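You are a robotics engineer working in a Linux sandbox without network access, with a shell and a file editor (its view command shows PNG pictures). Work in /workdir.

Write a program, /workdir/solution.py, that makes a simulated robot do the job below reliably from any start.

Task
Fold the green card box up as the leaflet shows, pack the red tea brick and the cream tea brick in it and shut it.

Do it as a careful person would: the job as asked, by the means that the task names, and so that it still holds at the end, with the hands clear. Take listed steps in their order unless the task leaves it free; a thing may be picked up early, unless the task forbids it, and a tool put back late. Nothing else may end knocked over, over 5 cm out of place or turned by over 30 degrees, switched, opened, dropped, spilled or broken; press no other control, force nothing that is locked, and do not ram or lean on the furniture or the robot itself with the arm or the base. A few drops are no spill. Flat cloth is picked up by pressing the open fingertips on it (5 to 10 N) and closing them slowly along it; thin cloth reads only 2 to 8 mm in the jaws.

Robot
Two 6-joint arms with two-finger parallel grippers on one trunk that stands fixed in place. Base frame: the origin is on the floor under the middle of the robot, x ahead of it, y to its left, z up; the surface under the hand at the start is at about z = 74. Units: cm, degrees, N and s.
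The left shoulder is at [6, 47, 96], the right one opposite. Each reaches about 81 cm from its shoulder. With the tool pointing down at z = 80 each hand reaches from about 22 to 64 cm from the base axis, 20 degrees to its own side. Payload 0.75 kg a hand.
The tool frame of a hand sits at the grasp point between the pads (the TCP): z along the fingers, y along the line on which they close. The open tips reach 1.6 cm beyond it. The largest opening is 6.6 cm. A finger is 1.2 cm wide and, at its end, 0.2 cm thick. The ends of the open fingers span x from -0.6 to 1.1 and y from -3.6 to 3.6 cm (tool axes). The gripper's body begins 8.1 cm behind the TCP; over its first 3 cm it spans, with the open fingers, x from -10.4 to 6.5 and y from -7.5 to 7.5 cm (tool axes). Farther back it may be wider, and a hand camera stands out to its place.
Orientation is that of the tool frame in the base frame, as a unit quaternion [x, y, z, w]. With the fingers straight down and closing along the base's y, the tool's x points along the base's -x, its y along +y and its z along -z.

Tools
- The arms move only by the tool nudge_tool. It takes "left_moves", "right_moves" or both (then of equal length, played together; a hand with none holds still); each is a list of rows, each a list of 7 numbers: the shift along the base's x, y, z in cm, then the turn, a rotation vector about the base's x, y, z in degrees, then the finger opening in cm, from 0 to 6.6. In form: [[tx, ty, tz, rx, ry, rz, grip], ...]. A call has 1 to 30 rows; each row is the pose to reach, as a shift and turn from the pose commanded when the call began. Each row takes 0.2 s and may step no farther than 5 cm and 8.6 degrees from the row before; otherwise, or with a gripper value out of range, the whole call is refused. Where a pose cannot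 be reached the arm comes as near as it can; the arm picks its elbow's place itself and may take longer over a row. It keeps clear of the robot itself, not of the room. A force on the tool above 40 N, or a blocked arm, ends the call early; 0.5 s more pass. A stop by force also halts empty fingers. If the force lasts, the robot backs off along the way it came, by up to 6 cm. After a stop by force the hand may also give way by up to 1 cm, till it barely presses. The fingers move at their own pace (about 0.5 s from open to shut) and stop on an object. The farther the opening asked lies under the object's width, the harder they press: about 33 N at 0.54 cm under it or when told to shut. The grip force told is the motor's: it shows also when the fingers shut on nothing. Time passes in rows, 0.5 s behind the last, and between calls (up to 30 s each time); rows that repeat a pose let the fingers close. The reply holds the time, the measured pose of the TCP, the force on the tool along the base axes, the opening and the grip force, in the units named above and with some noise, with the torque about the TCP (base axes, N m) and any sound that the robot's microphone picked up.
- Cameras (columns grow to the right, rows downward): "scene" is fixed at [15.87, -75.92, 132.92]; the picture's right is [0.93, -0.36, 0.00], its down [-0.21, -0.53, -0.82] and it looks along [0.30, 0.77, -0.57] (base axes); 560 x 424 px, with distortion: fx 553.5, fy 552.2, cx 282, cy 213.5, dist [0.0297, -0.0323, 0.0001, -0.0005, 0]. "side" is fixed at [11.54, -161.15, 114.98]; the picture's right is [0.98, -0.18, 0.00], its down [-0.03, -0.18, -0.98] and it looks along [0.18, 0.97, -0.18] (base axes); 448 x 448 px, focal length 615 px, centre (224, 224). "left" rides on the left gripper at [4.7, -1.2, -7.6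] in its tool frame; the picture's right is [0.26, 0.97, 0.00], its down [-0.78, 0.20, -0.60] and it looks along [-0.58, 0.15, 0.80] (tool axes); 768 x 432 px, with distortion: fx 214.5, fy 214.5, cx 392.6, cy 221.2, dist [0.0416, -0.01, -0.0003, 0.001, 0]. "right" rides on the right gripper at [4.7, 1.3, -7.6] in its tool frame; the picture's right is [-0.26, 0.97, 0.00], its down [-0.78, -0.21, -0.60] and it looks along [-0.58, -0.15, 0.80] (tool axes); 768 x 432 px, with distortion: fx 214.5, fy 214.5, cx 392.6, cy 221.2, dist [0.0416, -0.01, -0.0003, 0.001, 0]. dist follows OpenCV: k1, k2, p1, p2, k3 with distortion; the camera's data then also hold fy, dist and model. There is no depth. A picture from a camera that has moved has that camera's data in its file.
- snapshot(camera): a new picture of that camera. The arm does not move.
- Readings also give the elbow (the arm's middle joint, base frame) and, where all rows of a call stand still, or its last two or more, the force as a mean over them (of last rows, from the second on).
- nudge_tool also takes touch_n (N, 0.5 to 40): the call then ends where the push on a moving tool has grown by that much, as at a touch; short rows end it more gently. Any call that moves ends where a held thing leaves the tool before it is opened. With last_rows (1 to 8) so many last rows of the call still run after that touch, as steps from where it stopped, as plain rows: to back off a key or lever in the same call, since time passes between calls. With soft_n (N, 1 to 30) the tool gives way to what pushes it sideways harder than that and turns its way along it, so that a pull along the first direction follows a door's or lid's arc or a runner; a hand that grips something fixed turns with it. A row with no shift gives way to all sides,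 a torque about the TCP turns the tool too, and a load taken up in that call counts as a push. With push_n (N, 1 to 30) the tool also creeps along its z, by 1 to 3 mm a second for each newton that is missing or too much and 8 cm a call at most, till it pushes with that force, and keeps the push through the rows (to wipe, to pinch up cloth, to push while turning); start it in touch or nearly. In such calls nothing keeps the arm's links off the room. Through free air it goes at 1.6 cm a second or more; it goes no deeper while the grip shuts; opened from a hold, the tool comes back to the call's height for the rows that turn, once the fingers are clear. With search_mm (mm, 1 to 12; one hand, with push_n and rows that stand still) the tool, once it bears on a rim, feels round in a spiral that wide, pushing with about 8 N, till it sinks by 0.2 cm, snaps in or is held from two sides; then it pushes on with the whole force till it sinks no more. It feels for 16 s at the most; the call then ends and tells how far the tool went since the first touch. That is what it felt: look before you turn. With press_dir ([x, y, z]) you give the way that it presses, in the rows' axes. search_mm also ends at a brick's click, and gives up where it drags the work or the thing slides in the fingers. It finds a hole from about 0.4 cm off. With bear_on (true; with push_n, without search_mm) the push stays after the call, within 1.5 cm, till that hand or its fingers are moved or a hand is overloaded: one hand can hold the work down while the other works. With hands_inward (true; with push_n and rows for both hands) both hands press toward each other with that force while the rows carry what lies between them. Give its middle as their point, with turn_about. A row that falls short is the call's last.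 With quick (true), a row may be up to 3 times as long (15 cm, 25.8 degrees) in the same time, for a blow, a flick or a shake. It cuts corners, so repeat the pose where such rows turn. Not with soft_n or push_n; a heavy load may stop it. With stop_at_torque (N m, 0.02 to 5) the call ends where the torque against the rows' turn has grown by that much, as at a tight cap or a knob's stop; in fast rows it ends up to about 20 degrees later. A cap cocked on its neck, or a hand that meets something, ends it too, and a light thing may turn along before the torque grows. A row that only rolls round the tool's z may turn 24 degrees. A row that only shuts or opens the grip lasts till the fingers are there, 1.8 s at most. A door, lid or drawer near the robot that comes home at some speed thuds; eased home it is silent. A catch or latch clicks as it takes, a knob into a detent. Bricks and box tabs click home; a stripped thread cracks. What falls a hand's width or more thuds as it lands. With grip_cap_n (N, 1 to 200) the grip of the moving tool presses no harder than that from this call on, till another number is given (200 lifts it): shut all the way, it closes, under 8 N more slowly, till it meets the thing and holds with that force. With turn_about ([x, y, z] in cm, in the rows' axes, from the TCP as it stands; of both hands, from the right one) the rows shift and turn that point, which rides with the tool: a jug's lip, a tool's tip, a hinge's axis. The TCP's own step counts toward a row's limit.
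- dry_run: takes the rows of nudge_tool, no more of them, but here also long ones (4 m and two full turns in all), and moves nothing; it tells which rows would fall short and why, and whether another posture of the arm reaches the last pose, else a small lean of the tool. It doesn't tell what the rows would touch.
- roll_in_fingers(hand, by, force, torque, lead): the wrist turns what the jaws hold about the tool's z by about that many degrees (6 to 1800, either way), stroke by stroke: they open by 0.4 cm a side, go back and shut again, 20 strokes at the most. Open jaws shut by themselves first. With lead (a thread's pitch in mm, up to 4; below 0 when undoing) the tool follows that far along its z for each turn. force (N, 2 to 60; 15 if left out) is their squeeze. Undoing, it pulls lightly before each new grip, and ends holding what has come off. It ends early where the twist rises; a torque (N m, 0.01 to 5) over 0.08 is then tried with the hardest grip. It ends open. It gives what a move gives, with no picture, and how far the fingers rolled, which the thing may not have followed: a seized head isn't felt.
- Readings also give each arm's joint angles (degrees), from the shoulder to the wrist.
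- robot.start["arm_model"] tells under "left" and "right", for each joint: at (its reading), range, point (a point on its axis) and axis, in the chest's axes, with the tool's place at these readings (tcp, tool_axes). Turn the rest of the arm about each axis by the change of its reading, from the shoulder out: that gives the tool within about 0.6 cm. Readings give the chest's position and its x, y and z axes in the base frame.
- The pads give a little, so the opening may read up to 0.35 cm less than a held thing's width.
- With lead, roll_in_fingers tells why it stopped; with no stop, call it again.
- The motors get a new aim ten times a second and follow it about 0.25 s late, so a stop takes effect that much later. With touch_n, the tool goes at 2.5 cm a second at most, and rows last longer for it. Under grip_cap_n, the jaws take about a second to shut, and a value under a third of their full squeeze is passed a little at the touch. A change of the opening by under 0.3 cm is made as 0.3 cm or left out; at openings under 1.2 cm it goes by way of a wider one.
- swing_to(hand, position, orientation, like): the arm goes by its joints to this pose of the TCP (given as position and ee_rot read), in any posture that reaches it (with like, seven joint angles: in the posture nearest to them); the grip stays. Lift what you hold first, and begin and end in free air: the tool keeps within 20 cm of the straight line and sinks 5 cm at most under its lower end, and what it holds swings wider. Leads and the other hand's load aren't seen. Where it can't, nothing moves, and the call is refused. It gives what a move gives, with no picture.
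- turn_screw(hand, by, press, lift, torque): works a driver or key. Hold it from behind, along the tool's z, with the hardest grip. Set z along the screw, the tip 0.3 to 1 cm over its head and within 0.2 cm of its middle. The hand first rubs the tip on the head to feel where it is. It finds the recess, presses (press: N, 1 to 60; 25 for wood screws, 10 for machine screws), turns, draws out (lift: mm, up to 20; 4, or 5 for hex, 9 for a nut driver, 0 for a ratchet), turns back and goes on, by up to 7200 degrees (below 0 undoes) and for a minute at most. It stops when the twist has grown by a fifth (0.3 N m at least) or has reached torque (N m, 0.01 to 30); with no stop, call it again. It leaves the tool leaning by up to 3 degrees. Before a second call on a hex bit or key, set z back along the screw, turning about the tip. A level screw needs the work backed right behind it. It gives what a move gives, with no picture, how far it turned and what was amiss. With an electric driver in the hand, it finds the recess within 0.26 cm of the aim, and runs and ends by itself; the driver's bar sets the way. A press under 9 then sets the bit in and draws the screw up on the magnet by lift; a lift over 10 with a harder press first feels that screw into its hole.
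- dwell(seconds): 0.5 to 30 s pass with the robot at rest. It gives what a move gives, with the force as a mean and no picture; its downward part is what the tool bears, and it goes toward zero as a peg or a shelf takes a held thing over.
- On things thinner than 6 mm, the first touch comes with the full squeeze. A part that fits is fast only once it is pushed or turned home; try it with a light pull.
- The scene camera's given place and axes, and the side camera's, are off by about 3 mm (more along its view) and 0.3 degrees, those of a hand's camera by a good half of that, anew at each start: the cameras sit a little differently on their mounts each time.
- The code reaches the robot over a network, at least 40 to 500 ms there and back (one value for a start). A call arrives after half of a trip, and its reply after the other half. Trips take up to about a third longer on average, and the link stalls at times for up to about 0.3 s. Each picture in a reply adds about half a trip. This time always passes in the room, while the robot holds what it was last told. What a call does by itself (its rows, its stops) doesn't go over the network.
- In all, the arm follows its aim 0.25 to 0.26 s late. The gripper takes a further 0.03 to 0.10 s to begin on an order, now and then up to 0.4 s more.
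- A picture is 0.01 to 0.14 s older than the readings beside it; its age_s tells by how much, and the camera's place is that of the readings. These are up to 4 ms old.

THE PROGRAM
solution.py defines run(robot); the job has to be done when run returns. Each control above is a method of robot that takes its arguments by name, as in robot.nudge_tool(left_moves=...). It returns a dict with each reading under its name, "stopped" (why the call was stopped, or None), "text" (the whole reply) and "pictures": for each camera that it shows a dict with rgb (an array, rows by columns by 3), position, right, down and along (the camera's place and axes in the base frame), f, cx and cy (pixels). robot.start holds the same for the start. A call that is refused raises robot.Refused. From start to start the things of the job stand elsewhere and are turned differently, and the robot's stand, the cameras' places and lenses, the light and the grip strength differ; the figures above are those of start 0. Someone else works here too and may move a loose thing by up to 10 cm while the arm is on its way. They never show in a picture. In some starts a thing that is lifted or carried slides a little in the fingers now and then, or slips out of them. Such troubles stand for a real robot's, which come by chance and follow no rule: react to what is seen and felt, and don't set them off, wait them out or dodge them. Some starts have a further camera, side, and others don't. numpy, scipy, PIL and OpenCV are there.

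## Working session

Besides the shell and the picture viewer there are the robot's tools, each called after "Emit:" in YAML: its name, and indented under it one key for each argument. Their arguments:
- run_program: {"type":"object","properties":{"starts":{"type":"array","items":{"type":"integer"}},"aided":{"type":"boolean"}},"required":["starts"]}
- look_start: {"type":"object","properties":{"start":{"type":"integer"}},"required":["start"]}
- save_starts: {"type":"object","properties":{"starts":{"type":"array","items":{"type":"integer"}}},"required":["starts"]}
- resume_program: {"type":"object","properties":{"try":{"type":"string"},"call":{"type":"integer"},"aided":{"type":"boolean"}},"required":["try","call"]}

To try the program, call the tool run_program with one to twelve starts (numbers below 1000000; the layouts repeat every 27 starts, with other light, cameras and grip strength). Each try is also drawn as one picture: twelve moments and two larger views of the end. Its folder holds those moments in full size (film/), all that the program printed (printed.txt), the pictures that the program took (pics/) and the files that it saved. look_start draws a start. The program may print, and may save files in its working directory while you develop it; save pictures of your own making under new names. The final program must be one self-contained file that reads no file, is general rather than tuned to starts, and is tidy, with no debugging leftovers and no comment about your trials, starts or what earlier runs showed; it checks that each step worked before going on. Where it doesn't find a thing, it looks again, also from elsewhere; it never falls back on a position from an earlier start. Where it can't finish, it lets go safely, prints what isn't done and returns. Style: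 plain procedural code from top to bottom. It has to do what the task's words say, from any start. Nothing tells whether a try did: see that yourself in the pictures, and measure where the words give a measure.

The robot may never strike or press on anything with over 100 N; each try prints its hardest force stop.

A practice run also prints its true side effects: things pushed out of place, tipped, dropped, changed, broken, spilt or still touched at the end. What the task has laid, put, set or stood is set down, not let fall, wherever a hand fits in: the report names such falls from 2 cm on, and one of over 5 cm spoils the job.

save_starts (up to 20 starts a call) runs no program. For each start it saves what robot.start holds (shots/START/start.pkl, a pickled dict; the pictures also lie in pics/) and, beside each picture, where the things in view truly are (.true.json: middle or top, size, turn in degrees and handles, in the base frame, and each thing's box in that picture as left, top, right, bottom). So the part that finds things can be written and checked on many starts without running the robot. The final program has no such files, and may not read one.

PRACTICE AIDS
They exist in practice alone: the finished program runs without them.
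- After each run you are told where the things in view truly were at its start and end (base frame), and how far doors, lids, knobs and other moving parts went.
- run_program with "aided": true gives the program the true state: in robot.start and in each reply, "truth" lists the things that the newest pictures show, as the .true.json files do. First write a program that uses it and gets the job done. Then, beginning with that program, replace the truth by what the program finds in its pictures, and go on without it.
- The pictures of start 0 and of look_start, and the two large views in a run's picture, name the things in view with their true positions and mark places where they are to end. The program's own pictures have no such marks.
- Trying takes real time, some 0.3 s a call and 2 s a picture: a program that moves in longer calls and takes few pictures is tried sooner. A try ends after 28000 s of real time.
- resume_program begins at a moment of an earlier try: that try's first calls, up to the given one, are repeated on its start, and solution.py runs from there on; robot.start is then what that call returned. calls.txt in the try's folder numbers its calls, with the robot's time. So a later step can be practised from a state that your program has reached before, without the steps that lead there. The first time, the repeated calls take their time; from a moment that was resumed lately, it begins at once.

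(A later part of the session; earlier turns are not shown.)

```bash
cd /workdir; cat src/62_ears.py src/65_carry.py src/70_front.py src/75_bricks.py src/80_lid.py
```

```text
# ---------------------------------------------------------------- holding the card down, folding the ears

PIN_SPOTS = {'right': [(13.5, 0), (14, -5.5), (14, 5.5), (9, -4), (2, -1)],
             'left': [(-2, 0), (-9, 0), (-14, 0), (-14, 5), (-20, 0)]}


def plan_pin(hand, spots, other_way):
    """The best way for a hand to press its shut fingers on one of some spots while the other works: room and pose."""
    best, card = (-np.inf, None), raised_card()
    for k, (u, v) in enumerate(spots):
        for tilt in range(0, 43, 6):
            for roll in (0, 155, -155, 90, -90):
                M = leaning(own_way(hand, at(u, v, 0)), tilt, roll)
                p = at(u, v, CARD + 0.5 * np.sin(tilt * RAD) * abs(np.cos(roll * RAD))) - M @ TIP
                most = min(1.5, margin(hand, [(p, M), (p - M[:, 2] * 6, M)]) / 2 - 1) - 0.1 * k - 0.005 * tilt
                if most > best[0]:
                    spare = min(most, room(hand, [(p, M)], other_way),
                                3 * gap_to_body((p, M), card, np.vstack([BODY, SHUT_FINGERS])) - 1)
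                    best = (spare, (p, M, 0.0)) if spare > best[0] else best
    return best


def pin(hand, pose, force):
    p, M, grip = pose
    rise(hand, TABLE + 10)
    swing(hand, p - M[:, 2] * 3 + EZ * 6, M, grip)
    ARM[hand]['spot'] = TIP
    follow(hand, [(p - M[:, 2] * 3 + EZ * 2, M, grip), (p + EZ * 0.5, M, grip)], pace=2.0, rest=0)
    go(hand, p, push=-EZ * force)


def unpin(hand):
    go(hand, push=(0, 0, 0), rest=0)
    shift(hand, EZ * 6 - aimed(hand)[1][:, 2] * 4, pace=2.0)


def pinching(name, spot, along, flip, grip, angles, back=0.0):
    """Tool pose with the fingers on either face of a panel; spot and along are given on the flat blank."""
    place, own = on_panel(name, spot, angles)
    M = axes(own @ [*along, 0], flip * own[:, 2])
    return place - M @ (TIP + EZ * back), M, grip


def on_ear(name, style, angle, grip, back=0.0):
    (u, v), (flip, lean) = PANELS[name][1], style
    along = ray(lean)[::-1] * np.sign([u, -v])
    return pinching(name, (u + 3.0 * np.sign(u), 10.0 * np.sign(v)), along, flip, grip, {name: angle}, back)


def plan_ear(name):
    """Which hand folds an ear, how, and where the other one holds the card down; first comes the room it has."""
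    plans = []
    for hand in HANDS:
        for style in [(flip, lean) for lean in (0, 8, -8, 16, -16) for flip in (1, -1)]:
            way = [on_ear(name, style, angle, 0) for angle in range(0, 151, 30)] + [on_ear(name, style, 0, 0, 5)]
            plans.append((min(room(hand, way), 2) - 0.02 * abs(style[1]), hand, style, way))
    plans = sorted(plans, key=lambda plan: -plan[0])[:3]
    for k, (spare, hand, style, way) in enumerate(plans):
        pin_spare, pose = plan_pin(other(hand), PIN_SPOTS[other(hand)], way) if spare > 0 else (spare, None)
        plans[k] = min(spare, pin_spare), hand, style, pose
    return max(plans, key=lambda plan: plan[0])


def fold_ear(hand, name, style, goal, seconds=10):
    """Pinches an ear from above and rolls it round its crease."""
    rest = X[ANGLE[name]]
    rise(hand, TABLE + 9)
    swing(hand, *on_ear(name, style, rest, 2.4, 5))
    go(hand, *on_ear(name, style, rest, 2.4, 2.2))
    settle(hand, 0.2)
    go(hand, *on_ear(name, style, rest, 2.4))
    go(hand, grip=0)
    caught=opening(hand)
    follow(hand, [on_ear(name, style, angle, 0) for angle in np.linspace(rest, goal, 20)[1:]], spin=8, rest=4)
    note(hand, f'ear {name} got {caught}->{opening(hand)} want {goal}', name); tell(hand)
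    NOW['robot'].dwell(seconds=seconds)
    back = 0.62 * goal - 3
    follow(hand, [on_ear(name, style, angle, 0) for angle in np.linspace(goal, back, 9)[1:]], spin=8, rest=0)
    go(hand, grip=2.4)
    go(hand, *on_ear(name, style, back, 2.4, 5), pace=2.0)
# ---------------------------------------------------------------- moving the box

def with_box_at(pose, function, *arguments):
    """What a function would give if the box stood at another pose."""
    own = X[:3].copy()
    X[:3] = pose
    result = function(*arguments)
    X[:3] = own
    return result


def slide(hand, name, goal):
    """Takes the box by a raised side and slides it to another pose."""
    angle, start = X[ANGLE[name]], X[:3].copy()
    count = int(max(np.linalg.norm(goal[:2] - start[:2]) / 1.5, abs(goal[2] - start[2]) / 5)) + 2
    poses = np.linspace(start, goal, count)
    style = best_style(hand, lambda style: [with_box_at(pose, astride, name, style, angle, 1.8, 0) for pose in poses])[1]
    rise(hand, TABLE + 8)
    swing(hand, *astride(name, style, angle, 7, 3))
    settle(hand, 0.3)
    go(hand, *astride(name, style, angle, 1.8, 3))
    go(hand, grip=0)
    follow(hand, [with_box_at(pose, astride, name, style, angle, 1.8, 0) for pose in poses[1:]])
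    X[:3] = goal
    go(hand, grip=3)
    go(hand, *astride(name, style, angle, 7, 3), pace=2.0)
# ---------------------------------------------------------------- the double front wall

WALL = ('front', 'top', 'inner')
# the three angles to go through while creasing the top of the wall, each with its push along u and h
HEM = (((55, 8, 7), (-3, -7)), ((55, 14, 12), (-9, -12)), ((52, 30, 11), (-10, -12)), ((40, 58, 11), (-10, -10)),
       ((6, 106, 10), (-7, -3)), ((3, 60, 5), (3, -8)), ((0, 64, 14), (11, -7)), ((0, 68, 32), (13, -7)),
       ((0, 70, 52), (13, -7)), ((8, 54, 21), (0, 0)))


def on_edge(style, angle, back=0.0):
    """Tool pose with the outer fingertip against the front panel's edge, the panel raised as a whole to an angle."""
    M = across(toward(1, 0, 0), -15, style)
    cos, sin = ray(angle) * (8.83 + back)
    return at(6.92 + cos, 0, sin + corner(style)) - M @ tip_of(style[0], 5), M, 5.0


def on_inner_wall(style, angles, grip, back=0.0):
    """Tool pose with the fingers on either face of the inner wall."""
    place = on_panel('inner', (13.7 + corner(style), 0), dict(zip(WALL, angles)))[0]
    M = across(toward(1, 0, 0), max(sum(angles), 36) - 90, style)
    return place - M @ TIP - across(toward(1, 0, 0), sum(angles) - 90, (1, 0))[:, 2] * back, M, grip


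def behind_wall(style, angle, back=0.0):
    """Tool pose with the open jaws round the front panel, the outer finger behind the front wall."""
    M = across(toward(1, 0, 0), -30, style)
    cos, sin = ray(max(angle, 55))
    apex = on_panel('front', (11.4, 0), dict(front=angle))[0]
    tip = apex + toward(sin, 0, -cos) * CARD / 2 - toward(cos, 0, sin) * 1.5 + toward(back, 0, 0)
    tip += toward(cos, 0, sin) / sin * max(TABLE + 0.25 - tip[2], 0)
    return tip + EZ * corner(style) - M @ tip_of(style[0], 6.6), M, 6.6


def compass(style, u, h):
    """Tool pose with the inner fingertip at a place and the outer one, lower down, behind the upright front wall."""
    span, drop = 7.15 - u, max(h - np.interp(h, (1.9, 3.0, 4.8, 7.0), (1.3, 1.6, 2.7, 3.5)), 0)
    grip, M = np.hypot(span, drop), across(toward(1, 0, 0), -np.arctan2(drop, span) / RAD, style)
    return at(u, 0, h + corner(style)) - M @ tip_of(-style[0], grip), M, grip


def rolling(style, curl):
    """The same with the inner fingertip on the inner wall, which is curled over by an angle."""
    inner = np.interp(curl, (65, 90, 140, 160, 180), (21, 42, 48, 80, 105))
    u, h = np.array([6.92, 4.24]) + ray(90 + curl - inner) * 0.68 + ray(90 + curl) * 3.0 + ray(curl) * CARD / 2
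    return compass(style, u, h)


def clamping(style, grip, lean=0.0, height=1.6):
    """Tool pose with the fingers on either side of the double wall."""
    M = across(toward(1, 0, 0), lean, style)
    return at(6.58, 0, height + corner(style)) - M @ TIP, M, grip


def lift_front(hand, style):
    """Presses a fingertip against the edge of the front panel and carries it up and over."""
    rest = max(X[ANGLE['front']] - 8, 0)
    p, M, grip = on_edge(style, rest, 0.9)
    rise(hand, TABLE + 9)
    swing(hand, p + EZ * 6, M, grip)
    go(hand, p + EZ * 0.8)
    settle(hand)
    ARM[hand]['spot'] = tip_of(style[0], grip)
    if rest < 3:
        go(hand, p, push=-EZ * 3)
        go(hand, *on_edge(style, 0), push=toward(-9, 0, -1.5))
        go(hand, *on_edge(style, 3), push=toward(-8, 0, 2), rest=0)
        go(hand, *on_edge(style, 18), push=toward(-8, 0, 1), pace=0.6, rest=0)
        tell(hand,'18'); peek('',(hand,))
    follow(hand, [on_edge(style, angle, np.interp(angle, (25, 62), (0, -1.2))) for angle in np.linspace(25, 62, 8)],
           push=toward(-3, 0, 0), pace=1.0)
    tell(hand,'62'); peek('',(hand,))
    go(hand, *on_edge(style, 35, 2), push=(0, 0, 0))


def hem(hand, style):
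    """Pinches the inner wall and works both creases of the wall's top; the way it pushes picks the one that gives."""
    angles = np.array([X[ANGLE[name]] for name in WALL])
    go(hand, *on_inner_wall(style, angles, 2.0, 3.5))
    settle(hand, 0.2)
    go(hand, *on_inner_wall(style, angles, 2.0))
    go(hand, grip=0)
    ARM[hand]['spot'] = TIP + EZ * 2
    for goal, (u, h) in HEM:
        follow(hand, [on_inner_wall(style, step, 0) for step in np.linspace(angles, goal, 6)[1:]],
               push=toward(u, 0, h), spin=6)
        angles = goal
        peek(str(goal),(hand,))
    go(hand, grip=2.4)
    go(hand, *on_inner_wall(style, angles, 2.4, 4))


def raise_front(hand, style):
    """Pushes the front wall upright from behind and brings the other finger over the inner wall."""
    rest = X[ANGLE['front']]
    p, M, grip = behind_wall(style, rest, 1.0)
    follow(hand, [(p - M[:, 2] * 8, M, grip), (p + EZ * 0.3, M, grip)])
    settle(hand, 0.2)
    ARM[hand]['spot'] = tip_of(style[0], grip)
    go(hand, *behind_wall(style, rest), push=toward(-3, 0, 0))
    for start, goal in ((rest, 30), (30, 60), (60, 87)):
        cos, sin = ray(goal)
        follow(hand, [behind_wall(style, angle) for angle in np.linspace(start, goal, 4)[1:]],
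               push=toward(-5 * sin - 2 * cos, 0, 3 * cos), pace=0.8, rest=0)
    tell(hand,'87'); peek('',(hand,))
    ARM[hand]['spot'] = TIP
    follow(hand, [compass(style, 2.0, 8.0), compass(style, 3.0, 8.6)], pace=0.8, push=toward(-3, 0, 0))


def roll(hand, style):
    """Curls the inner wall over the ears with one fingertip."""
    follow(hand, [compass(style, 3.8, 7.0)], pace=0.4)
    curl = 65
    for goal, (u, h) in ((95, (-1, -6)), (115, (0, -10)), (130, (0, -8)), (150, (0, -4)), (172, (0, -3))):
        follow(hand, [rolling(style, step) for step in np.linspace(curl, goal, 4)[1:]], push=toward(u, 0, h), pace=0.4)
        curl = goal
        tell(hand,f'{goal}'); print('   ',local(fingertip(hand,-style[0])),heard(),end=' '); peek('',(hand,))
        for force in (13, 17, 21):
            if goal == 130 and fingertip(hand, -style[0])[2] > TABLE + 3.3:
                go(hand, push=-EZ * force)
                tell(hand,f'{force}'); peek('',(hand,))
        if goal == 95:
            unpin(other(hand))
            shift(other(hand), toward(-8, 0, 3))


def latch(hand, style):
    """Squeezes the double wall and strokes the inner one down till the tabs click into their slots."""
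    heard_before = NOW['clicks']
    for squeeze in (16, 22, 200, 13, 19):
        go(hand, *clamping(style, 1.7, -3, 2.4), push=(0, 0, 0))
        go(hand, grip=0, grip_cap_n=squeeze, rest=3)
        tell(hand,f'sq {squeeze}'); print(heard(),end=''); peek('',(hand,))
        go(hand, *clamping(style, 0, 0, 2.2), push=-EZ * 14, rest=0)
        go(hand, *clamping(style, 0, 18, 1.2), push=-EZ * 19, spin=3)
        tell(hand,f'stroke'); print(heard(),end=''); peek('',(hand,))
        go(hand, grip=1.7, grip_cap_n=200, push=(0, 0, 0))
        if NOW['clicks'] > heard_before:
            return True
    return False
# ---------------------------------------------------------------- the tea bricks

BRICK = np.array([9.0, 4.4, 1.7])
BEDS = (-2.9, 2.0)  # where the bricks' middles go along u


def on_brick(brick, style, grip, lift=0.0):
    """Tool pose with the fingers on the long sides of a brick (x, y, yaw) that is some way above the table."""
    M = across(heading(brick[2] - 90), 0, style)
    return np.array([*brick[:2], TABLE + 0.4 + corner(style) + lift]) - M @ TIP, M, grip


def bed(k):
    return np.array([*at(BEDS[k], 0.6, 0)[:2], X[2] + 90])


def carry_way(brick, goal, style):
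    poses = np.linspace(brick, goal, 6)
    return ([on_brick(brick, style, 0)] + [on_brick(pose, style, 0, 4.9) for pose in poses] + [on_brick(goal, style, 0, CARD)])


def plan_carry(hand, brick, goal):
    best = None
    for half_turn in (0, 180):
        start = np.array([*brick[:2], goal[2] + wrap(brick[2] + half_turn - goal[2])])
        spare, style = best_style(hand, lambda style: carry_way(start, goal, style))
        spare -= abs(start[2] - goal[2]) / 1000
        best = (spare, start, style) if best is None or spare > best[0] else best
    return best


def carry(hand, brick, goal, style):
    rise(hand, TABLE + 10)
    swing(hand, *on_brick(brick, style, 6.6, 5))
    settle(hand, 0.25)
    go(hand, *on_brick(brick, style, 6.6))
    go(hand, grip=0, grip_cap_n=14)
    tell(hand,'gripped')
    near = goal + (brick - goal) * min(19 / np.linalg.norm((brick - goal)[:2]), 1)
    follow(hand, [on_brick(brick, style, 0, 2.4)] + [on_brick(pose, style, 0, 2.4) for pose in np.linspace(brick, near, 4)[1:]]
           + [on_brick(pose, style, 0, 5.1) for pose in np.linspace(near, goal, 5)], carrying=True)
    settle(hand, 0.15)
    tell(hand,'over'); peek('',(hand,'side'))
    go(hand, *on_brick(goal, style, 0, CARD), push=-EZ * 2, pace=0.8, carrying=True)
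    tell(hand,'down')
    go(hand, grip=BRICK[1] + 0.6, grip_cap_n=200, push=(0, 0, 0))
    go(hand, *on_brick(goal, style, BRICK[1] + 0.6, 7), pace=1.0)
# ---------------------------------------------------------------- the back wall and the lid

LID = 12.79


def holding_flap(flip, back, lean, grip, away=0.0):
    """Tool pose with the fingers on either face of the flap, which flexes to suit them."""
    return pinching('flap', (-25.3, 0), (1, 0), flip, grip, dict(back=back, lid=0, flap=90 + lean - back), away)


def behind_lid(back, lid, tilt, v=0.0, away=0.0):
    """Tool pose with the shut fingers against the lid's outer face, near its end."""
    end, own = on_panel('lid', (-23.8, v), dict(back=back, lid=lid))
    M = leaning(X[2], tilt)
    cos, sin = ray(max(back + lid, 102 - tilt))
    out = toward(-sin, 0, -cos)
    return end + toward(cos, 0, -sin) * 2.3 + out * (CARD / 2 + 0.5 * abs(out @ M[:, 0]) + away) - M @ TIP, M, 0.0


def hold_front(hand, style):
    rise(hand, TABLE + 10)
    swing(hand, *clamping(style, 3.2, 0, 7.5))
    settle(hand, 0.3)
    go(hand, *clamping(style, 3.2, 0, 1.2))
    go(hand, grip=0)
    ARM[hand]['spot'] = TIP
    go(hand, *clamping(style, 0, 5, 1.2), push=-EZ * 7)


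def let_go_front(hand, style):
    go(hand, *clamping(style, 3.2, 0, 1.2), push=(0, 0, 0))
    go(hand, *clamping(style, 3.2, 0, 7.5))


def raise_back(hand, flip):
    """Lifts the lid by its flap, then pushes it upright from behind."""
    lean = X[ANGLE['flap']] - 90
    rise(hand, TABLE + 9)
    swing(hand, *holding_flap(flip, 0, lean, 3, 5))
    settle(hand, 0.3)
    go(hand, *holding_flap(flip, 0, lean, 3))
    go(hand, grip=0)
    ARM[hand]['spot'] = TIP
    for back in (10, 20, 32):
        cos, sin = ray(back)
        go(hand, *holding_flap(flip, back, lean + back / 2, 0), push=toward(-3 * cos, 0, 3 * sin + 1), rest=0)
    tell(hand,'32'); peek('',(hand,'side'))
    NOW['robot'].dwell(seconds=5)
    go(hand, *holding_flap(flip, 16, lean + 12, 0), push=(0, 0, 0))
    go(hand, grip=3.5)
    go(hand, *holding_flap(flip, 16, lean + 12, 3.5, 5))
    peek('',(hand,'side','scene'),use=True)
    start = 11
    p, M, grip = behind_lid(start, 0, 20, 0, 2.5)
    swing(hand, p + EZ * 9, M, grip)
    go(hand, p)
    ARM[hand]['spot'] = TIP
    follow(hand, [behind_lid(back, 0, np.interp(back, (20, 70), (20, 35))) for back in np.linspace(start, 90, 14)] + [behind_lid(90, 14, 35)])
    tell(hand,'90'); peek('',(hand,'side'))
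    NOW['robot'].dwell(seconds=10)
    follow(hand, [behind_lid(back, 0, np.interp(back, (20, 70), (20, 35))) for back in np.linspace(90, 44, 8)])
    go(hand, *behind_lid(44, 0, 27, 0, 1.5))
    shift(hand, EZ * 8)


def shut(hand, v):
    """Pushes the lid up, over and home."""
    start = X[ANGLE['back']] - 5
    p, M, grip = behind_lid(start, 0, 27, v, 1.5)
    rise(hand, p[2] + 9)
    swing(hand, p + EZ * 9, M, grip)
    go(hand, p)
    follow(hand, [behind_lid(back, 0, np.interp(back, (20, 70), (20, 35)), v) for back in np.linspace(start, 90, 8)])
    for goal in (20, 40, 55, 70, 80, 90):
        follow(hand, [behind_lid(90, lid, 35, v) for lid in (goal - 5, goal)], pace=1.0)
        tell(hand,f'{goal}'); print(heard(),end=''); peek('',(hand,'side'))
        if goal == 55:
            unpin(other(hand))
            park(other(hand))
    go(hand, push=-EZ * 12, rest=4)
    tell(hand,f'press'); print(heard(),end=''); peek('',(hand,'side'))
    go(hand, push=(0, 0, 0))
    shift(hand, EZ * 2, pace=0.4); peek('',(hand,'side'))
    shift(hand, EZ * 10)
```

```bash
cd /workdir; cat dev/h.py; cat dev/show.py; cat solution.py; ls runs | tail -40; for r in 034 035 052 056 057 058; do ls runs/${r}_start20; done
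```

```text
"""dev harness: loads src/*.py into one namespace"""
import sys,glob,pickle,time; sys.path.insert(0,'/workdir/dev')
for _f in sorted(glob.glob('/workdir/src/*.py')): exec(compile(open(_f).read(),_f,'exec'))
from rec import Rec,read,unpack,pack
import lib
np.set_printoptions(precision=2,suppress=True,linewidth=200)
TN={'front':'front wall','top':'wall top','inner':'inner wall','back':'back wall','lid':'lid','flap':'lid flap'}
for m,w in (('+','right'),('-','left')): TN.update({'side'+m:w+' side','front ear'+m:w+' front ear','back ear'+m:w+' back ear','wing'+m:w+' lid wing'})
SHORT={n:n.replace('front ear','fe').replace('back ear','be').replace('side','s').replace('wing','w') for n in NAMES}
def true_state(truth,x=None):
    """box state from truth (nan where not listed)"""
    th=lib.tstate(truth); s=np.full(17,np.nan)
    for n,t in TN.items():
        if t in th: s[ANGLE[n]]=th[t]['now']
    P=[(PANELS[n][1],th[TN[n]]['pivot']) for n in ('front','back','side+','side-') if TN[n] in th]
    if '' in th: P.append(((0,0),th['']['centre']))
    if len(P)>=2:
        a=np.array([complex(*p[0]) for p in P]); b=np.array([complex(*p[1][:2]) for p in P])
        r=((b-b.mean())*(a-a.mean()).conj()).sum(); r/=abs(r); c=b.mean()-r*a.mean(); s[:3]=c.real,c.imag,np.degrees(np.angle(r))
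    return s,(th['']['tilt'],th['']['centre'][2]) if '' in th else None
def fmt(s): return f"({s[0]:.2f},{s[1]:.2f},{s[2]:.1f}) "+' '.join(f"{SHORT[n]}={s[ANGLE[n]]:.0f}" for n in NAMES[1:] if abs(s[ANGLE[n]])>=1.5)
def peek(tag='',cams=('scene',),use=False):
    s=np.full(17,np.nan); t=None
    for c in cams:
        r=NOW['robot'].snapshot(camera=c); s1,t1=true_state(r['truth']); s=np.where(np.isnan(s),s1,s); t=t or t1
    print(f"#{NOW['robot'].n} {tag} TRUE",fmt(s),'' if t is None or (t[0]==0 and t[1]<74.25) else f'tilt {t}')
    if use: X[:17]=np.where(np.isnan(s),X[:17],s)
    return s
def local(p): return turn(EZ*X[2]).T@(p-at(0,0,0))
def tell(h,tag=''):
    p,M=tool(h); a=aimed(h); B=turn(EZ*X[2]).T; r=NOW['reply']
    print(f"#{NOW['robot'].n} {tag} {h[0]} tcp {local(p)} miss {B@(p-a[0])} rot {(B@turn_of(M@a[1].T)).round(1)} F {(B@r[h+'_ft_force']).round(0)} g {r[h+'_grip_width']} {r[h+'_finger_force']}",r['stopped'] or '')
def draw(view,state,sc=1):
    im=cv2.resize(np.ascontiguousarray(view['rgb'][:,:,::-1]),None,fx=sc,fy=sc,interpolation=cv2.INTER_CUBIC); m=cv2.resize(view['hidden'],None,fx=sc,fy=sc)
    im[(m>0)&(cv2.erode(m,np.ones((3,3),'u1'))==0)]=(255,128,0)
    for p in (edges_in_view(view,state)[1]+0.5)*sc-0.5: cv2.circle(im,(int(p[0]*16),int(p[1]*16)),16,(0,0,255),-1,cv2.LINE_AA,4)
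    return im
import copy
def snap_state(): return copy.deepcopy((X,COV,ARM,{k:(pack(v) if k=='reply' else v) for k,v in NOW.items() if k not in ('robot','view','views')}))
def set_state(st):
    X[:],COV[:]=st[:2]
    for h in HANDS: ARM[h].clear(); ARM[h].update({'unsure':np.eye(6)*0.2,**copy.deepcopy(st[2][h])})
    NOW.update(copy.deepcopy(st[3]))
def mark(name):
    n=NOW['robot'].n; print(f'== mark {name} call {n}')
    with open('marks.pkl','ab') as f: pickle.dump((name,n,snap_state()),f)
def restore(robot,run,name):
    _,n,st=[m for m in read(run,'marks.pkl') if (m[0]==name if isinstance(name,str) else m[1]<=name)][-1]
    n=n if isinstance(name,str) else name
    set_state(st); NOW['robot']=Rec(robot,n)
_send=send
def send(*a,**k):
    r=_send(*a,**k)
    if not r: print(f"#{NOW['robot'].n} !! ended early:",NOW['reply']['stopped'],[v for k,v in NOW['reply'].items() if 'out of reach' in k])
    if not r and NOW.get('strict',True) and 'force' in (NOW['reply']['stopped'] or ''): raise SystemExit
    with open('marks.pkl','ab') as f: pickle.dump((NOW['robot'].n,NOW['robot'].n,snap_state()),f)
    return r
def ang(name,cam='left'):
    r=NOW['robot'].snapshot(camera=cam); s=true_state(r['truth'])[0]; X[:17]=np.where(np.isnan(s),X[:17],s); return s[ANGLE[name]]
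def look(hand):
    peek('look',(hand,),use=True)
def note(hand,text,name=None):
    if name:
        r=NOW['robot'].snapshot(camera=hand); t=true_state(r['truth'])[0]; text+=" is "+"/".join(f"{t[ANGLE[n]]:.0f}" for n in (('front','top','inner') if name=='inner' else (name,)))
    print(f"#{NOW['robot'].n}",text)
def calibrate():
    s=true_state(NOW['robot'].start['truth'])[0]
    X[:17]=np.nan_to_num(s); COV[:17,:17]=np.diag(np.r_[.03,.03,.1,[.05]*14]**2)
    for h,o in (('right','left'),('left','right')):
        park(o)
        for u,d,skew,roll,tilt in ((0,20,0,0,0),(4,19,-25,80,20),(-4,19,25,-80,20)):
            update(look_at(h,at(u,0,0),d,skew,roll,tilt))

def heard(): return [l for l in NOW['reply']['text'].split('\n') if any(w in l for w in ('sound','click','hear','thud','micro'))]
import sys; sys.path.insert(0,'/workdir/dev')
from rec import *
# show.py RUN cams idx... [-s scale] [-c cols] [-r x0,y0,x1,y1] [-f firstcall]
a=sys.argv[1:]
def opt(k,d):
    if k in a:
        i=a.index(k); v=a[i+1]; del a[i:i+2]; return v
    return d
sc=float(opt('-s',1)); cols=int(opt('-c',2)); crop=opt('-r',None); out=opt('-o','/workdir/v.png'); first=int(opt('-f',0)); last=int(opt('-l',99999))
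L=[(n,x) for n,x in enumerate(read(a[0])) if x[0]=='snapshot' and x[1]['camera'] in a[1].split(',') and first<=n<=last]
if a[2:]: L=[(n,x) for n,x in L if str(n) in a[2:]]
ims=[]
for n,x in L:
    cam=x[1]['camera']; im=unpack(x[2])['pictures'][cam]['rgb'][:,:,::-1]
    if cam in('left','right'): im=im[::-1,::-1]
    if crop: x0,y0,x1,y1=map(int,crop.split(',')); im=im[y0:y1,x0:x1]
    im=cv2.resize(im,None,fx=sc,fy=sc,interpolation=cv2.INTER_CUBIC if sc>1 else cv2.INTER_AREA)
    cv2.putText(im,f'#{n}',(4,16),0,0.55,(0,255,255),2); ims.append(im)
H=max(i.shape[0] for i in ims); Wd=max(i.shape[1] for i in ims)
ims=[cv2.copyMakeBorder(i,0,H-i.shape[0],0,Wd-i.shape[1],0) for i in ims]
while len(ims)%cols: ims.append(ims[0]*0)
cv2.imwrite(out,np.vstack([np.hstack(ims[i:i+cols]) for i in range(0,len(ims),cols)]))
print([n for n,x in L])
import sys; sys.path.insert(0,'/workdir/dev')
from h import *
def run(robot):
    restore(robot,57,505); st=(-1,32)
    hold_front('right',st)
    for name,sec in (('back ear+',10),('back ear-',30)):
        sg=SIGN[name[-1]]
        M=leaning(X[2]+180,0)
        if margin('left',[(at(-7,0,4),M)])<3: M=leaning(X[2]-179.9,0)
        def pose(a,off=0,up=0):
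            p,own=on_panel(name,(-10.0,sg*9.6),{name:a}); return p-own[:,2]*(0.9+off)-M@TIP+EZ*up,M,0
        print(room('left',[pose(a) for a in (78,110,150)],[aimed('right')]))
        rise('left'); swing('left',*pose(78,0.7,5)); go('left',*pose(78,0.7))
        follow('left',[pose(a) for a in (78,95,110,125,138,146)],pace=0.7); note('left','push',name); NOW['robot'].dwell(seconds=sec)
        follow('left',[pose(a) for a in (125,100,80)]+[pose(80,0.5),pose(80,0.5,5)]); look('left')
    mark('ears')
    raise_back('left',1); let_go_front('right',st); park('left'); peek('',('scene','side'),use=True); mark('back')
    if X[ANGLE['back']]<40: return
    for k,b in enumerate(((40.4,-22.4,-54),(54.5,-25.3,-113))):
        spare,b,style=plan_carry('right',np.array(b),bed(k)); print(spare,b,style)
        carry('right',b,bed(k),style); look('right')
    mark('packed')
    M=across(toward(1,0,0),0,st); pin('right',(at(9,-1,0.3)-M@TIP,M,0),6)
    shut('left',-1); park('left'); peek('end',('scene','side'))
020_start20
021_start20
022_start20
023_start20
024_start20
025_start20
026_start20
027_start20
028_start20
029_start20
030_start20
031_start20
032_start20
033_start20
034_start20
035_start20
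036_start20
037_start20
038_start20
039_start20
040_start20
041_start20
042_start20
043_start20
044_start20
045_start20
046_start20
047_start20
048_start20
049_start20
050_start20
051_start20
052_start20
053_start20
054_start20
055_start20
056_start20
057_start20
058_start20
059_start20
calls.pkl
calls.txt
film
film.png
marks.pkl
pics
printed.txt
solution.py
calls.pkl
calls.txt
film
film.png
marks.pkl
pics
printed.txt
solution.py
calls.pkl
calls.txt
film
film.png
marks.pkl
pics
printed.txt
solution.py
calls.pkl
calls.txt
film
film.png
marks.pkl
pics
printed.txt
solution.py
calls.pkl
calls.txt
film
film.png
marks.pkl
pics
printed.txt
solution.py
calls.pkl
calls.txt
film
film.png
marks.pkl
pics
printed.txt
solution.py
```

```bash
cd /workdir; for r in 030 034 035 052 056 057; do echo "--- $r"; cat runs/${r}_start20/solution.py; done; echo; cat runs/035_start20/printed.txt | cut -c1-220 | tail -50; cat src/40_see.py
```

```text
--- 030
import sys; sys.path.insert(0,'/workdir/dev')
from h import *
def run(robot):
    restore(robot,19,'cal'); h='left'
    rise(h); drag(h,at(0,0,CARD),at(0,0,CARD)+[-2,5,0]); look(h)
    for name,goal,enough in (('side-',145,79),('side+',145,79),('wing-',155,84),('wing+',155,84),('flap',175,95)):
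        try: fold_strip(h,name,goal,enough)
        except GiveUp as e: print(e); break
        mark(name); rise(h)
--- 034
import sys; sys.path.insert(0,'/workdir/dev')
from h import *
def run(robot):
    restore(robot,30,23); h='left'; look(h)
    for name,goal,enough,pose in (('side-',143,79,None),('side+',141,78,(38,16,-50)),('wing-',145,79,(42,14,-62)),('wing+',138,77,None),('flap',145,79,None)):
        if pose: slide(h,'side-',np.array(pose,float)); look(h)
        try: fold_strip(h,name,goal,enough)
        except GiveUp as e: print(e); break
        mark(name); rise(h)
--- 035
import sys; sys.path.insert(0,'/workdir/dev')
from h import *
def run(robot):
    restore(robot,34,'side+'); look('left')
    slide('left','side-',np.array([40,13,-50.])); look('left')
    for name in ('front ear+','back ear+','back ear-','front ear-'):
        spare,hand,style,pose=plan_ear(name); print(name,round(spare,1),hand,style)
        if name in ('front ear+','back ear+','front ear-'):
            if name!='front ear+': unpin('right')
            park(hand); pin(other(hand),pose,8); tell(other(hand),'pin')
        fold_ear(hand,name,style,146)
        peek('after',(hand,'scene'),use=True)
        mark(name)
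    unpin('left'); park('right'); peek('end',('left','scene'),use=True); mark('ears')
--- 052
import sys; sys.path.insert(0,'/workdir/dev')
from h import *
def run(robot):
    restore(robot,45,270); hand=h='right'; style=(-1,32)
    hem(h,style); look(h); mark('hemmed')
    way=[behind_wall(style,a) for a in (9,50,88)]+[rolling(style,75)]
    unpin('left'); pin('left',plan_pin('left',[(-1.5,4),(-3,4)],way)[1],18)
    raise_front(h,style); mark('up')
    roll(h,style); mark('rolled')
    latch(h,style)
    go(h,grip=3.5); go(h,*clamping(style,3.5,0,8));  peek('open',(h,'scene'),use=True); mark('front')
--- 056
import sys; sys.path.insert(0,'/workdir/dev')
from h import *
def run(robot):
    restore(robot,54,324); hand=h='right'; style=(-1,32)
    latch(h,style)
    go(h,grip=3.5); go(h,*clamping(style,3.5,0,8));  peek('open',(h,'scene'),use=True); mark('front')
--- 057
import sys; sys.path.insert(0,'/workdir/dev')
from h import *
def run(robot):
    restore(robot,56,335)
    park('right'); rise('left')
    slide('left','side-',np.array([45,9,-62.])); look('left'); mark('slid')
    for name,goal,enough in (('wing+',160,85),('wing-',160,85),('flap',175,95)):
        fold_strip('left',name,goal,enough); mark(name)

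#155 look TRUE (37.74,15.04,-47.8) s+=80 s-=81 
#163 look TRUE (39.94,12.92,-49.9) s+=80 s-=80 
front ear+ 1.5 left (1, 8)
#168 pin r tcp [14.28 -6.38  1.73] miss [ 0.33 -0.27 -0.28] rot [-0.4 -0.2  0.1] F [ 0.  1. 13.] g 0.0 26.1 
#177 ear front ear+ got 0.2->0.39 want 146 is 132
#177  l tcp [4.84 7.38 4.3 ] miss [ 0.27  0.37 -0.03] rot [0.2 0.7 2.2] F [-2. -2.  0.] g 0.39 32.8 
#182 after TRUE (39.48,14.40,-54.1) s+=73 fe+=72 s-=80 
== mark front ear+ call 182
back ear+ 2.0 left (-1, 0)
#189 pin r tcp [13.75 -0.78  1.89] miss [ 0.13 -0.31 -0.32] rot [-0.7 -0.1 -0.3] F [ 0.  3. 11.] g 0.0 26.0 
#196 ear back ear+ got 0.2->0.2 want 146 is 144
#196  l tcp [-3.99  6.86  4.58] miss [ 0.39 -0.6   0.1 ] rot [-0.9 -1.1 -0.9] F [-1. -5.  2.] g 0.2 32.9 
#201 after TRUE (39.48,14.50,-54.1) s+=72 fe+=72 be+=78 s-=80 
== mark back ear+ call 201
back ear- 0.6 left (1, 0)
#207 ear back ear- got 0.2->0.2 want 146 is 145
#207  l tcp [-4.21 -6.6   4.38] miss [ 0.16  0.27 -0.03] rot [-0.2 -1.6  0.5] F [-2.  1.  1.] g 0.2 32.6 
#212 after TRUE (39.18,14.54,-53.5) front=-2 s+=72 fe+=72 be+=78 s-=81 be-=79 
== mark back ear- call 212
front ear- 1.8 right (1, 8)
#220 pin l tcp [-13.87   5.07   2.01] miss [-0.2  -0.06  0.  ] rot [-0.4  0.3  0.5] F [-3. -3. 18.] g 0.0 23.0 
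#226 ear front ear- got 0.2->0.2 want 146 is 146
#226  r tcp [ 4.53 -6.47  4.47] miss [ 0.54  0.1  -0.01] rot [-0.2 -0.5 -0.3] F [-1.  3. -2.] g 0.2 33.2 
#231 after TRUE (39.39,14.61,-52.7) be+=78 s-=80 fe-=79 be-=78 
== mark front ear- call 231
#237 end TRUE (39.42,14.60,-53.0) s+=72 fe+=72 be+=78 s-=80 fe-=79 be-=78 
== mark ears call 237
# ---------------------------------------------------------------- seeing

def take(name):
    picture = NOW['robot'].snapshot(camera=name)['pictures'][name]
    return make_view(name, picture)


def make_view(name, picture):
    """A picture with its camera's data and with the arms' readings."""
    left, _, right = np.linalg.svd(np.column_stack([picture['right'], picture['down'], picture['along']]))
    smooth = cv2.GaussianBlur(picture['rgb'].astype('f4'), (0, 0), 0.7)
    green = (smooth[..., 1] - 0.5 * (smooth[..., 0] + smooth[..., 2])) / (smooth[..., 1] + 12)
    view = dict(name=name, rgb=picture['rgb'], green=green, place=np.array(picture['position'], float), axes=left @ right,
                focal=np.array([picture['f'], picture.get('fy', picture['f'])]), middle=np.array([picture['cx'], picture['cy']]),
                dist=picture.get('dist', np.zeros(5)), joints={hand: read_joints(hand) for hand in HANDS})
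    view['hidden'] = robot_mask(view)
    return view


def camera_pose(view, state):
    """The camera's true place and axes, and how it moves with each unknown (turn in rad, shift at the origin)."""
    name, place, M = view['name'], view['place'], view['axes']
    moves = np.zeros((6, len(state)))
    if name in HANDS:
        p0, M0 = chain(name, view['joints'][name])[:2]
        p1, M1, axis, point = chain(name, view['joints'][name] + state[OFFSET[name]])
        place, M = p1 + M1 @ M0.T @ (place - p0), M1 @ M0.T @ M
        moves[:, OFFSET[name]] = np.vstack([axis.T, np.cross(point, axis).T]) * RAD
    mount = state[MOUNT[name]]
    moves[:, MOUNT[name]] = np.block([[np.zeros((3, 3)), M * RAD], [M, np.cross(place, M.T).T * RAD]])
    if len(state) > len(X):
        moves[:, len(X):] = moves[:, MOUNT[name]]
        mount = mount + state[len(X):]
    return place + M @ mount[:3], M @ turn(mount[3:]), moves


def project(view, camera, points):
    d = (points - camera[0]) @ camera[1]
    x, y = d[..., 0] / np.maximum(d[..., 2], 1e-3), d[..., 1] / np.maximum(d[..., 2], 1e-3)
    k1, k2, p1, p2, k3 = view['dist']
    r2 = np.minimum(x * x + y * y, 4.6)
    bulge = 1 + k1 * r2 + k2 * r2 ** 2 + k3 * r2 ** 3
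    return view['middle'] + view['focal'] * np.stack([x * bulge + 2 * p1 * x * y + p2 * (r2 + 2 * x * x),
                                                      y * bulge + p1 * (r2 + 2 * y * y) + 2 * p2 * x * y], -1)


def block(xs, ys, zs):
    return [(x, y, z) for x in xs for y in ys for z in zs]


def hand_hulls(grip):
    """Corners of convex pieces that hold the fingers and the gripper's body, in tool axes."""
    hulls = []
    for side in (1, -1):
        cuts = [block(xs, side * (grip / 2 + np.array(ys)), [z]) for z, xs, ys in (
            (1.5, (-0.15, 1.05), (-0.08, 0.15)), (-4.0, (-1.3, 2.3), (0.15, 2.2)),
            (-5.2, (-1.5, 3.05), (0.15, 2.6)), (-8.3, (-1.6, 3.05), (0.2, 2.7)))]
        hulls += [cuts[0] + cuts[1], cuts[1] + cuts[2] + cuts[3]]
    hulls += [block((-3.0, 3.0), (-7.5, 7.5), (-8.1, -11.0)), block((-3.0, 3.0), (-4.0, 4.0), (-11.0, -20.0)),
              block((-10.4, -3.0), (-2.5, 2.5), (-8.6, -14.5)), block((3.0, 6.5), (-2.8, 2.8), (-7.4, -12.0))]
    return [np.array(hull) for hull in hulls]


def robot_mask(view):
    """Where the robot's own parts may be in the picture."""
    camera, hulls = camera_pose(view, X), []
    for hand in HANDS:
        p, M, _, point = chain(hand, view['joints'][hand] + X[OFFSET[hand]])
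        pieces = [p + hull @ M.T for hull in hand_hulls(opening(hand))]
        cube = np.array(block(*[(-3.0, 3.0)] * 3))
        links = [np.vstack([a + cube, b + cube]) for a, b in (point[1:3], point[2:4])]
        hulls += pieces[:4] if hand == view['name'] else pieces + links
    mask = np.zeros(view['green'].shape, 'u1')
    for hull in hulls:
        i, j = np.triu_indices(len(hull), 1)
        f = np.linspace(0, 1, 7)[:, None, None]
        points = (hull[i] * (1 - f) + hull[j] * f).reshape(-1, 3)
        points = points[(points - camera[0]) @ camera[1][:, 2] > 0.3]
        if len(points) > 2:
            cv2.fillConvexPoly(mask, cv2.convexHull(np.clip(project(view, camera, points), -3000, 3000).astype('i4')), 1)
    return cv2.dilate(mask, np.ones((9, 9), 'u1'))


def edges_in_view(view, state):
    """The cut edges that the camera sees: their panel, pixel, outward normal and its change with each unknown."""
    camera = camera_pose(view, state)
    turns, shifts = panel_frames(state)
    eye = np.einsum('kji,kj->ki', turns, camera[0] - shifts)
    face = np.sign(eye[:, 2]) * CARD / 2
    own = turns[EDGE_PANEL]
    points = np.einsum('nij,nj->ni', own, np.column_stack([EDGE_POINT, face[EDGE_PANEL]])) + shifts[EDGE_PANEL]
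    out = np.einsum('nij,nj->ni', own[:, :, :2], EDGE_OUT)
    pixels = project(view, camera, points)
    slope = (project(view, camera, points[:, None] + 0.01 * np.eye(3)) - pixels[:, None]) / 0.01
    normal = np.einsum('ni,nij->nj', np.cross(own[:, :, 2], out), slope)[:, ::-1] * [-1, 1]
    normal /= np.linalg.norm(normal, axis=1, keepdims=True) + 1e-9
    width = np.einsum('ni,nij,nj->n', out, slope, normal)
    normal *= np.sign(width)[:, None]
    seen = ((points - camera[0]) @ camera[1][:, 2] > 1.5) & (np.abs(width) > 0.9)
    seen &= (pixels > 3).all(1) & (pixels < np.array(view['green'].shape[::-1]) - 4).all(1)
    seen[seen] = view['hidden'][pixels[seen, 1].astype(int), pixels[seen, 0].astype(int)] == 0
    for k, name in enumerate(NAMES):
        local = (points - shifts[k]) @ turns[k]
        near, far = eye[k, 2] - face[k], local[:, 2] - face[k]
        behind = np.flatnonzero(seen & (EDGE_PANEL != k) & (far * near < -0.02 * abs(near)))
        if len(behind):
            crossing = eye[k, :2] + (local[behind, :2] - eye[k, :2]) * (near / (near - far[behind]))[:, None]
            seen[behind[inside(PANELS[name][3], crossing)]] = False
    moves = -camera[2]
    moves[3:5, :2] = np.eye(2)
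    moves[:, 2] = np.r_[EZ, np.cross(shifts[0], EZ)] * RAD
    for k, name in enumerate(NAMES[1:], 1):
        axis = turns[k] @ [*PANELS[name][2], 0]
        moves[:, 2 + k] = np.r_[axis, np.cross(shifts[k] + turns[k] @ [*PANELS[name][1], 0], axis)] * RAD
    pull = np.einsum('nij,nj->ni', slope[seen], normal[seen])
    change = np.hstack([np.cross(points[seen], pull), pull]) @ moves
    change[:, 3:17] *= MOVED_BY[EDGE_PANEL[seen]]
    return EDGE_PANEL[seen], pixels[seen], normal[seen], change


def find_edges(view, pixels, normal, reach):
    """How far along each normal the green ends, and whether it does so within reach."""
    step = 0.5 if reach.max() < 12 else 1.0
    k = round(1.5 / step)
    along = np.arange(-reach.max() - 2.5, reach.max() + 2.6, step)
    line = (pixels[:, None] + along[None, :, None] * normal[:, None]).astype('f4')
    green = cv2.remap(view['green'], line[..., 0], line[..., 1], cv2.INTER_LINEAR, borderMode=cv2.BORDER_REPLICATE)
    hidden = cv2.remap(view['hidden'], line[..., 0], line[..., 1], cv2.INTER_NEAREST, borderValue=1) > 0
    fall, along = green[:, :-2 * k] - green[:, 2 * k:], along[k:-k]
    fall[hidden[:, :-2 * k] | hidden[:, 2 * k:]] = 0
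    peak = (fall >= np.roll(fall, 1, 1)) & (fall > np.roll(fall, -1, 1)) & (fall > 0.05) & (green[:, :-2 * k] > 0.075)
    score = np.where(peak & (np.abs(along) <= reach[:, None]), np.minimum(fall, 0.125), 0)
    score *= np.exp(-0.7 * (along / reach[:, None]) ** 2)
    best, rows = np.clip(score.argmax(1), 1, len(along) - 2), np.arange(len(pixels))
    a, b, c = fall[rows, best - 1], fall[rows, best], fall[rows, best + 1]
    return along[best] + step * np.clip(0.5 * (a - c) / np.minimum(a - 2 * b + c, -1e-6), -0.5, 0.5), score[rows, best] > 0


def fit(view, guess):
    """Fits the model's edges to one picture. Gives the state, its covariance, and the edges met and seen."""
    prior = np.r_[X, np.zeros(6)]
    cov = np.diag(np.r_[np.zeros(len(X)), [0.03] * 3, [0.08] * 3] ** 2)
    cov[:len(X), :len(X)] = COV
    weight = np.linalg.inv(cov)
    state, info = np.r_[guess, np.zeros(6)], weight
    for share in (1, 0.7, 0.5, 0.3, 0.15, 0.07, 0, 0):
        panel, pixels, normal, change = edges_in_view(view, state)
        if len(panel) < 10:
            return X, COV, np.zeros(len(NAMES)), np.ones(len(NAMES))
        reach = np.clip(2.2 * share * np.sqrt(((change @ cov) * change).sum(1)), 3, 50)
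        offset, found = find_edges(view, pixels, normal, reach)
        step, spread = np.zeros(len(state)), np.maximum(reach / 4, 0.6)
        for _ in range(4):
            trust = found / (1 + ((offset - change @ step) / spread) ** 2) ** 2 / (2 * spread) ** 2
            info = change.T @ (trust[:, None] * change) + weight
            step = np.linalg.solve(info, change.T @ (trust * offset) - weight @ (state - prior))
        state = state + step
    met = found & (np.abs(offset - change @ step) < 1.2)
    return (state[:len(X)], np.linalg.inv(info)[:len(X), :len(X)],
            np.bincount(panel[met], minlength=len(NAMES)), np.bincount(panel, minlength=len(NAMES)))


def update(view, tries=6):
    """Improves what is known by a picture, if the model fits it."""
    chance, spread, best = np.random.default_rng(0), np.linalg.cholesky(COV), None
    for k in range(tries):
        result = fit(view, X + (spread @ chance.normal(size=len(X)) if k else 0))
        if best is None or result[2].sum() > best[2].sum():
            best = result
        if best[2].sum() > 0.75 * best[3].sum():
            break
    good = best[2].sum() > max(0.45 * best[3].sum(), 15)
    if good:
        X[:], COV[:] = best[0], (best[1] + best[1].T) / 2
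    NOW['fit'] = best[2], best[3]
    return good


def doubt(index, by):
    """Allows for a change in part of the state."""
    index = np.arange(len(X))[index]
    COV[index, index] += np.square(by)
```

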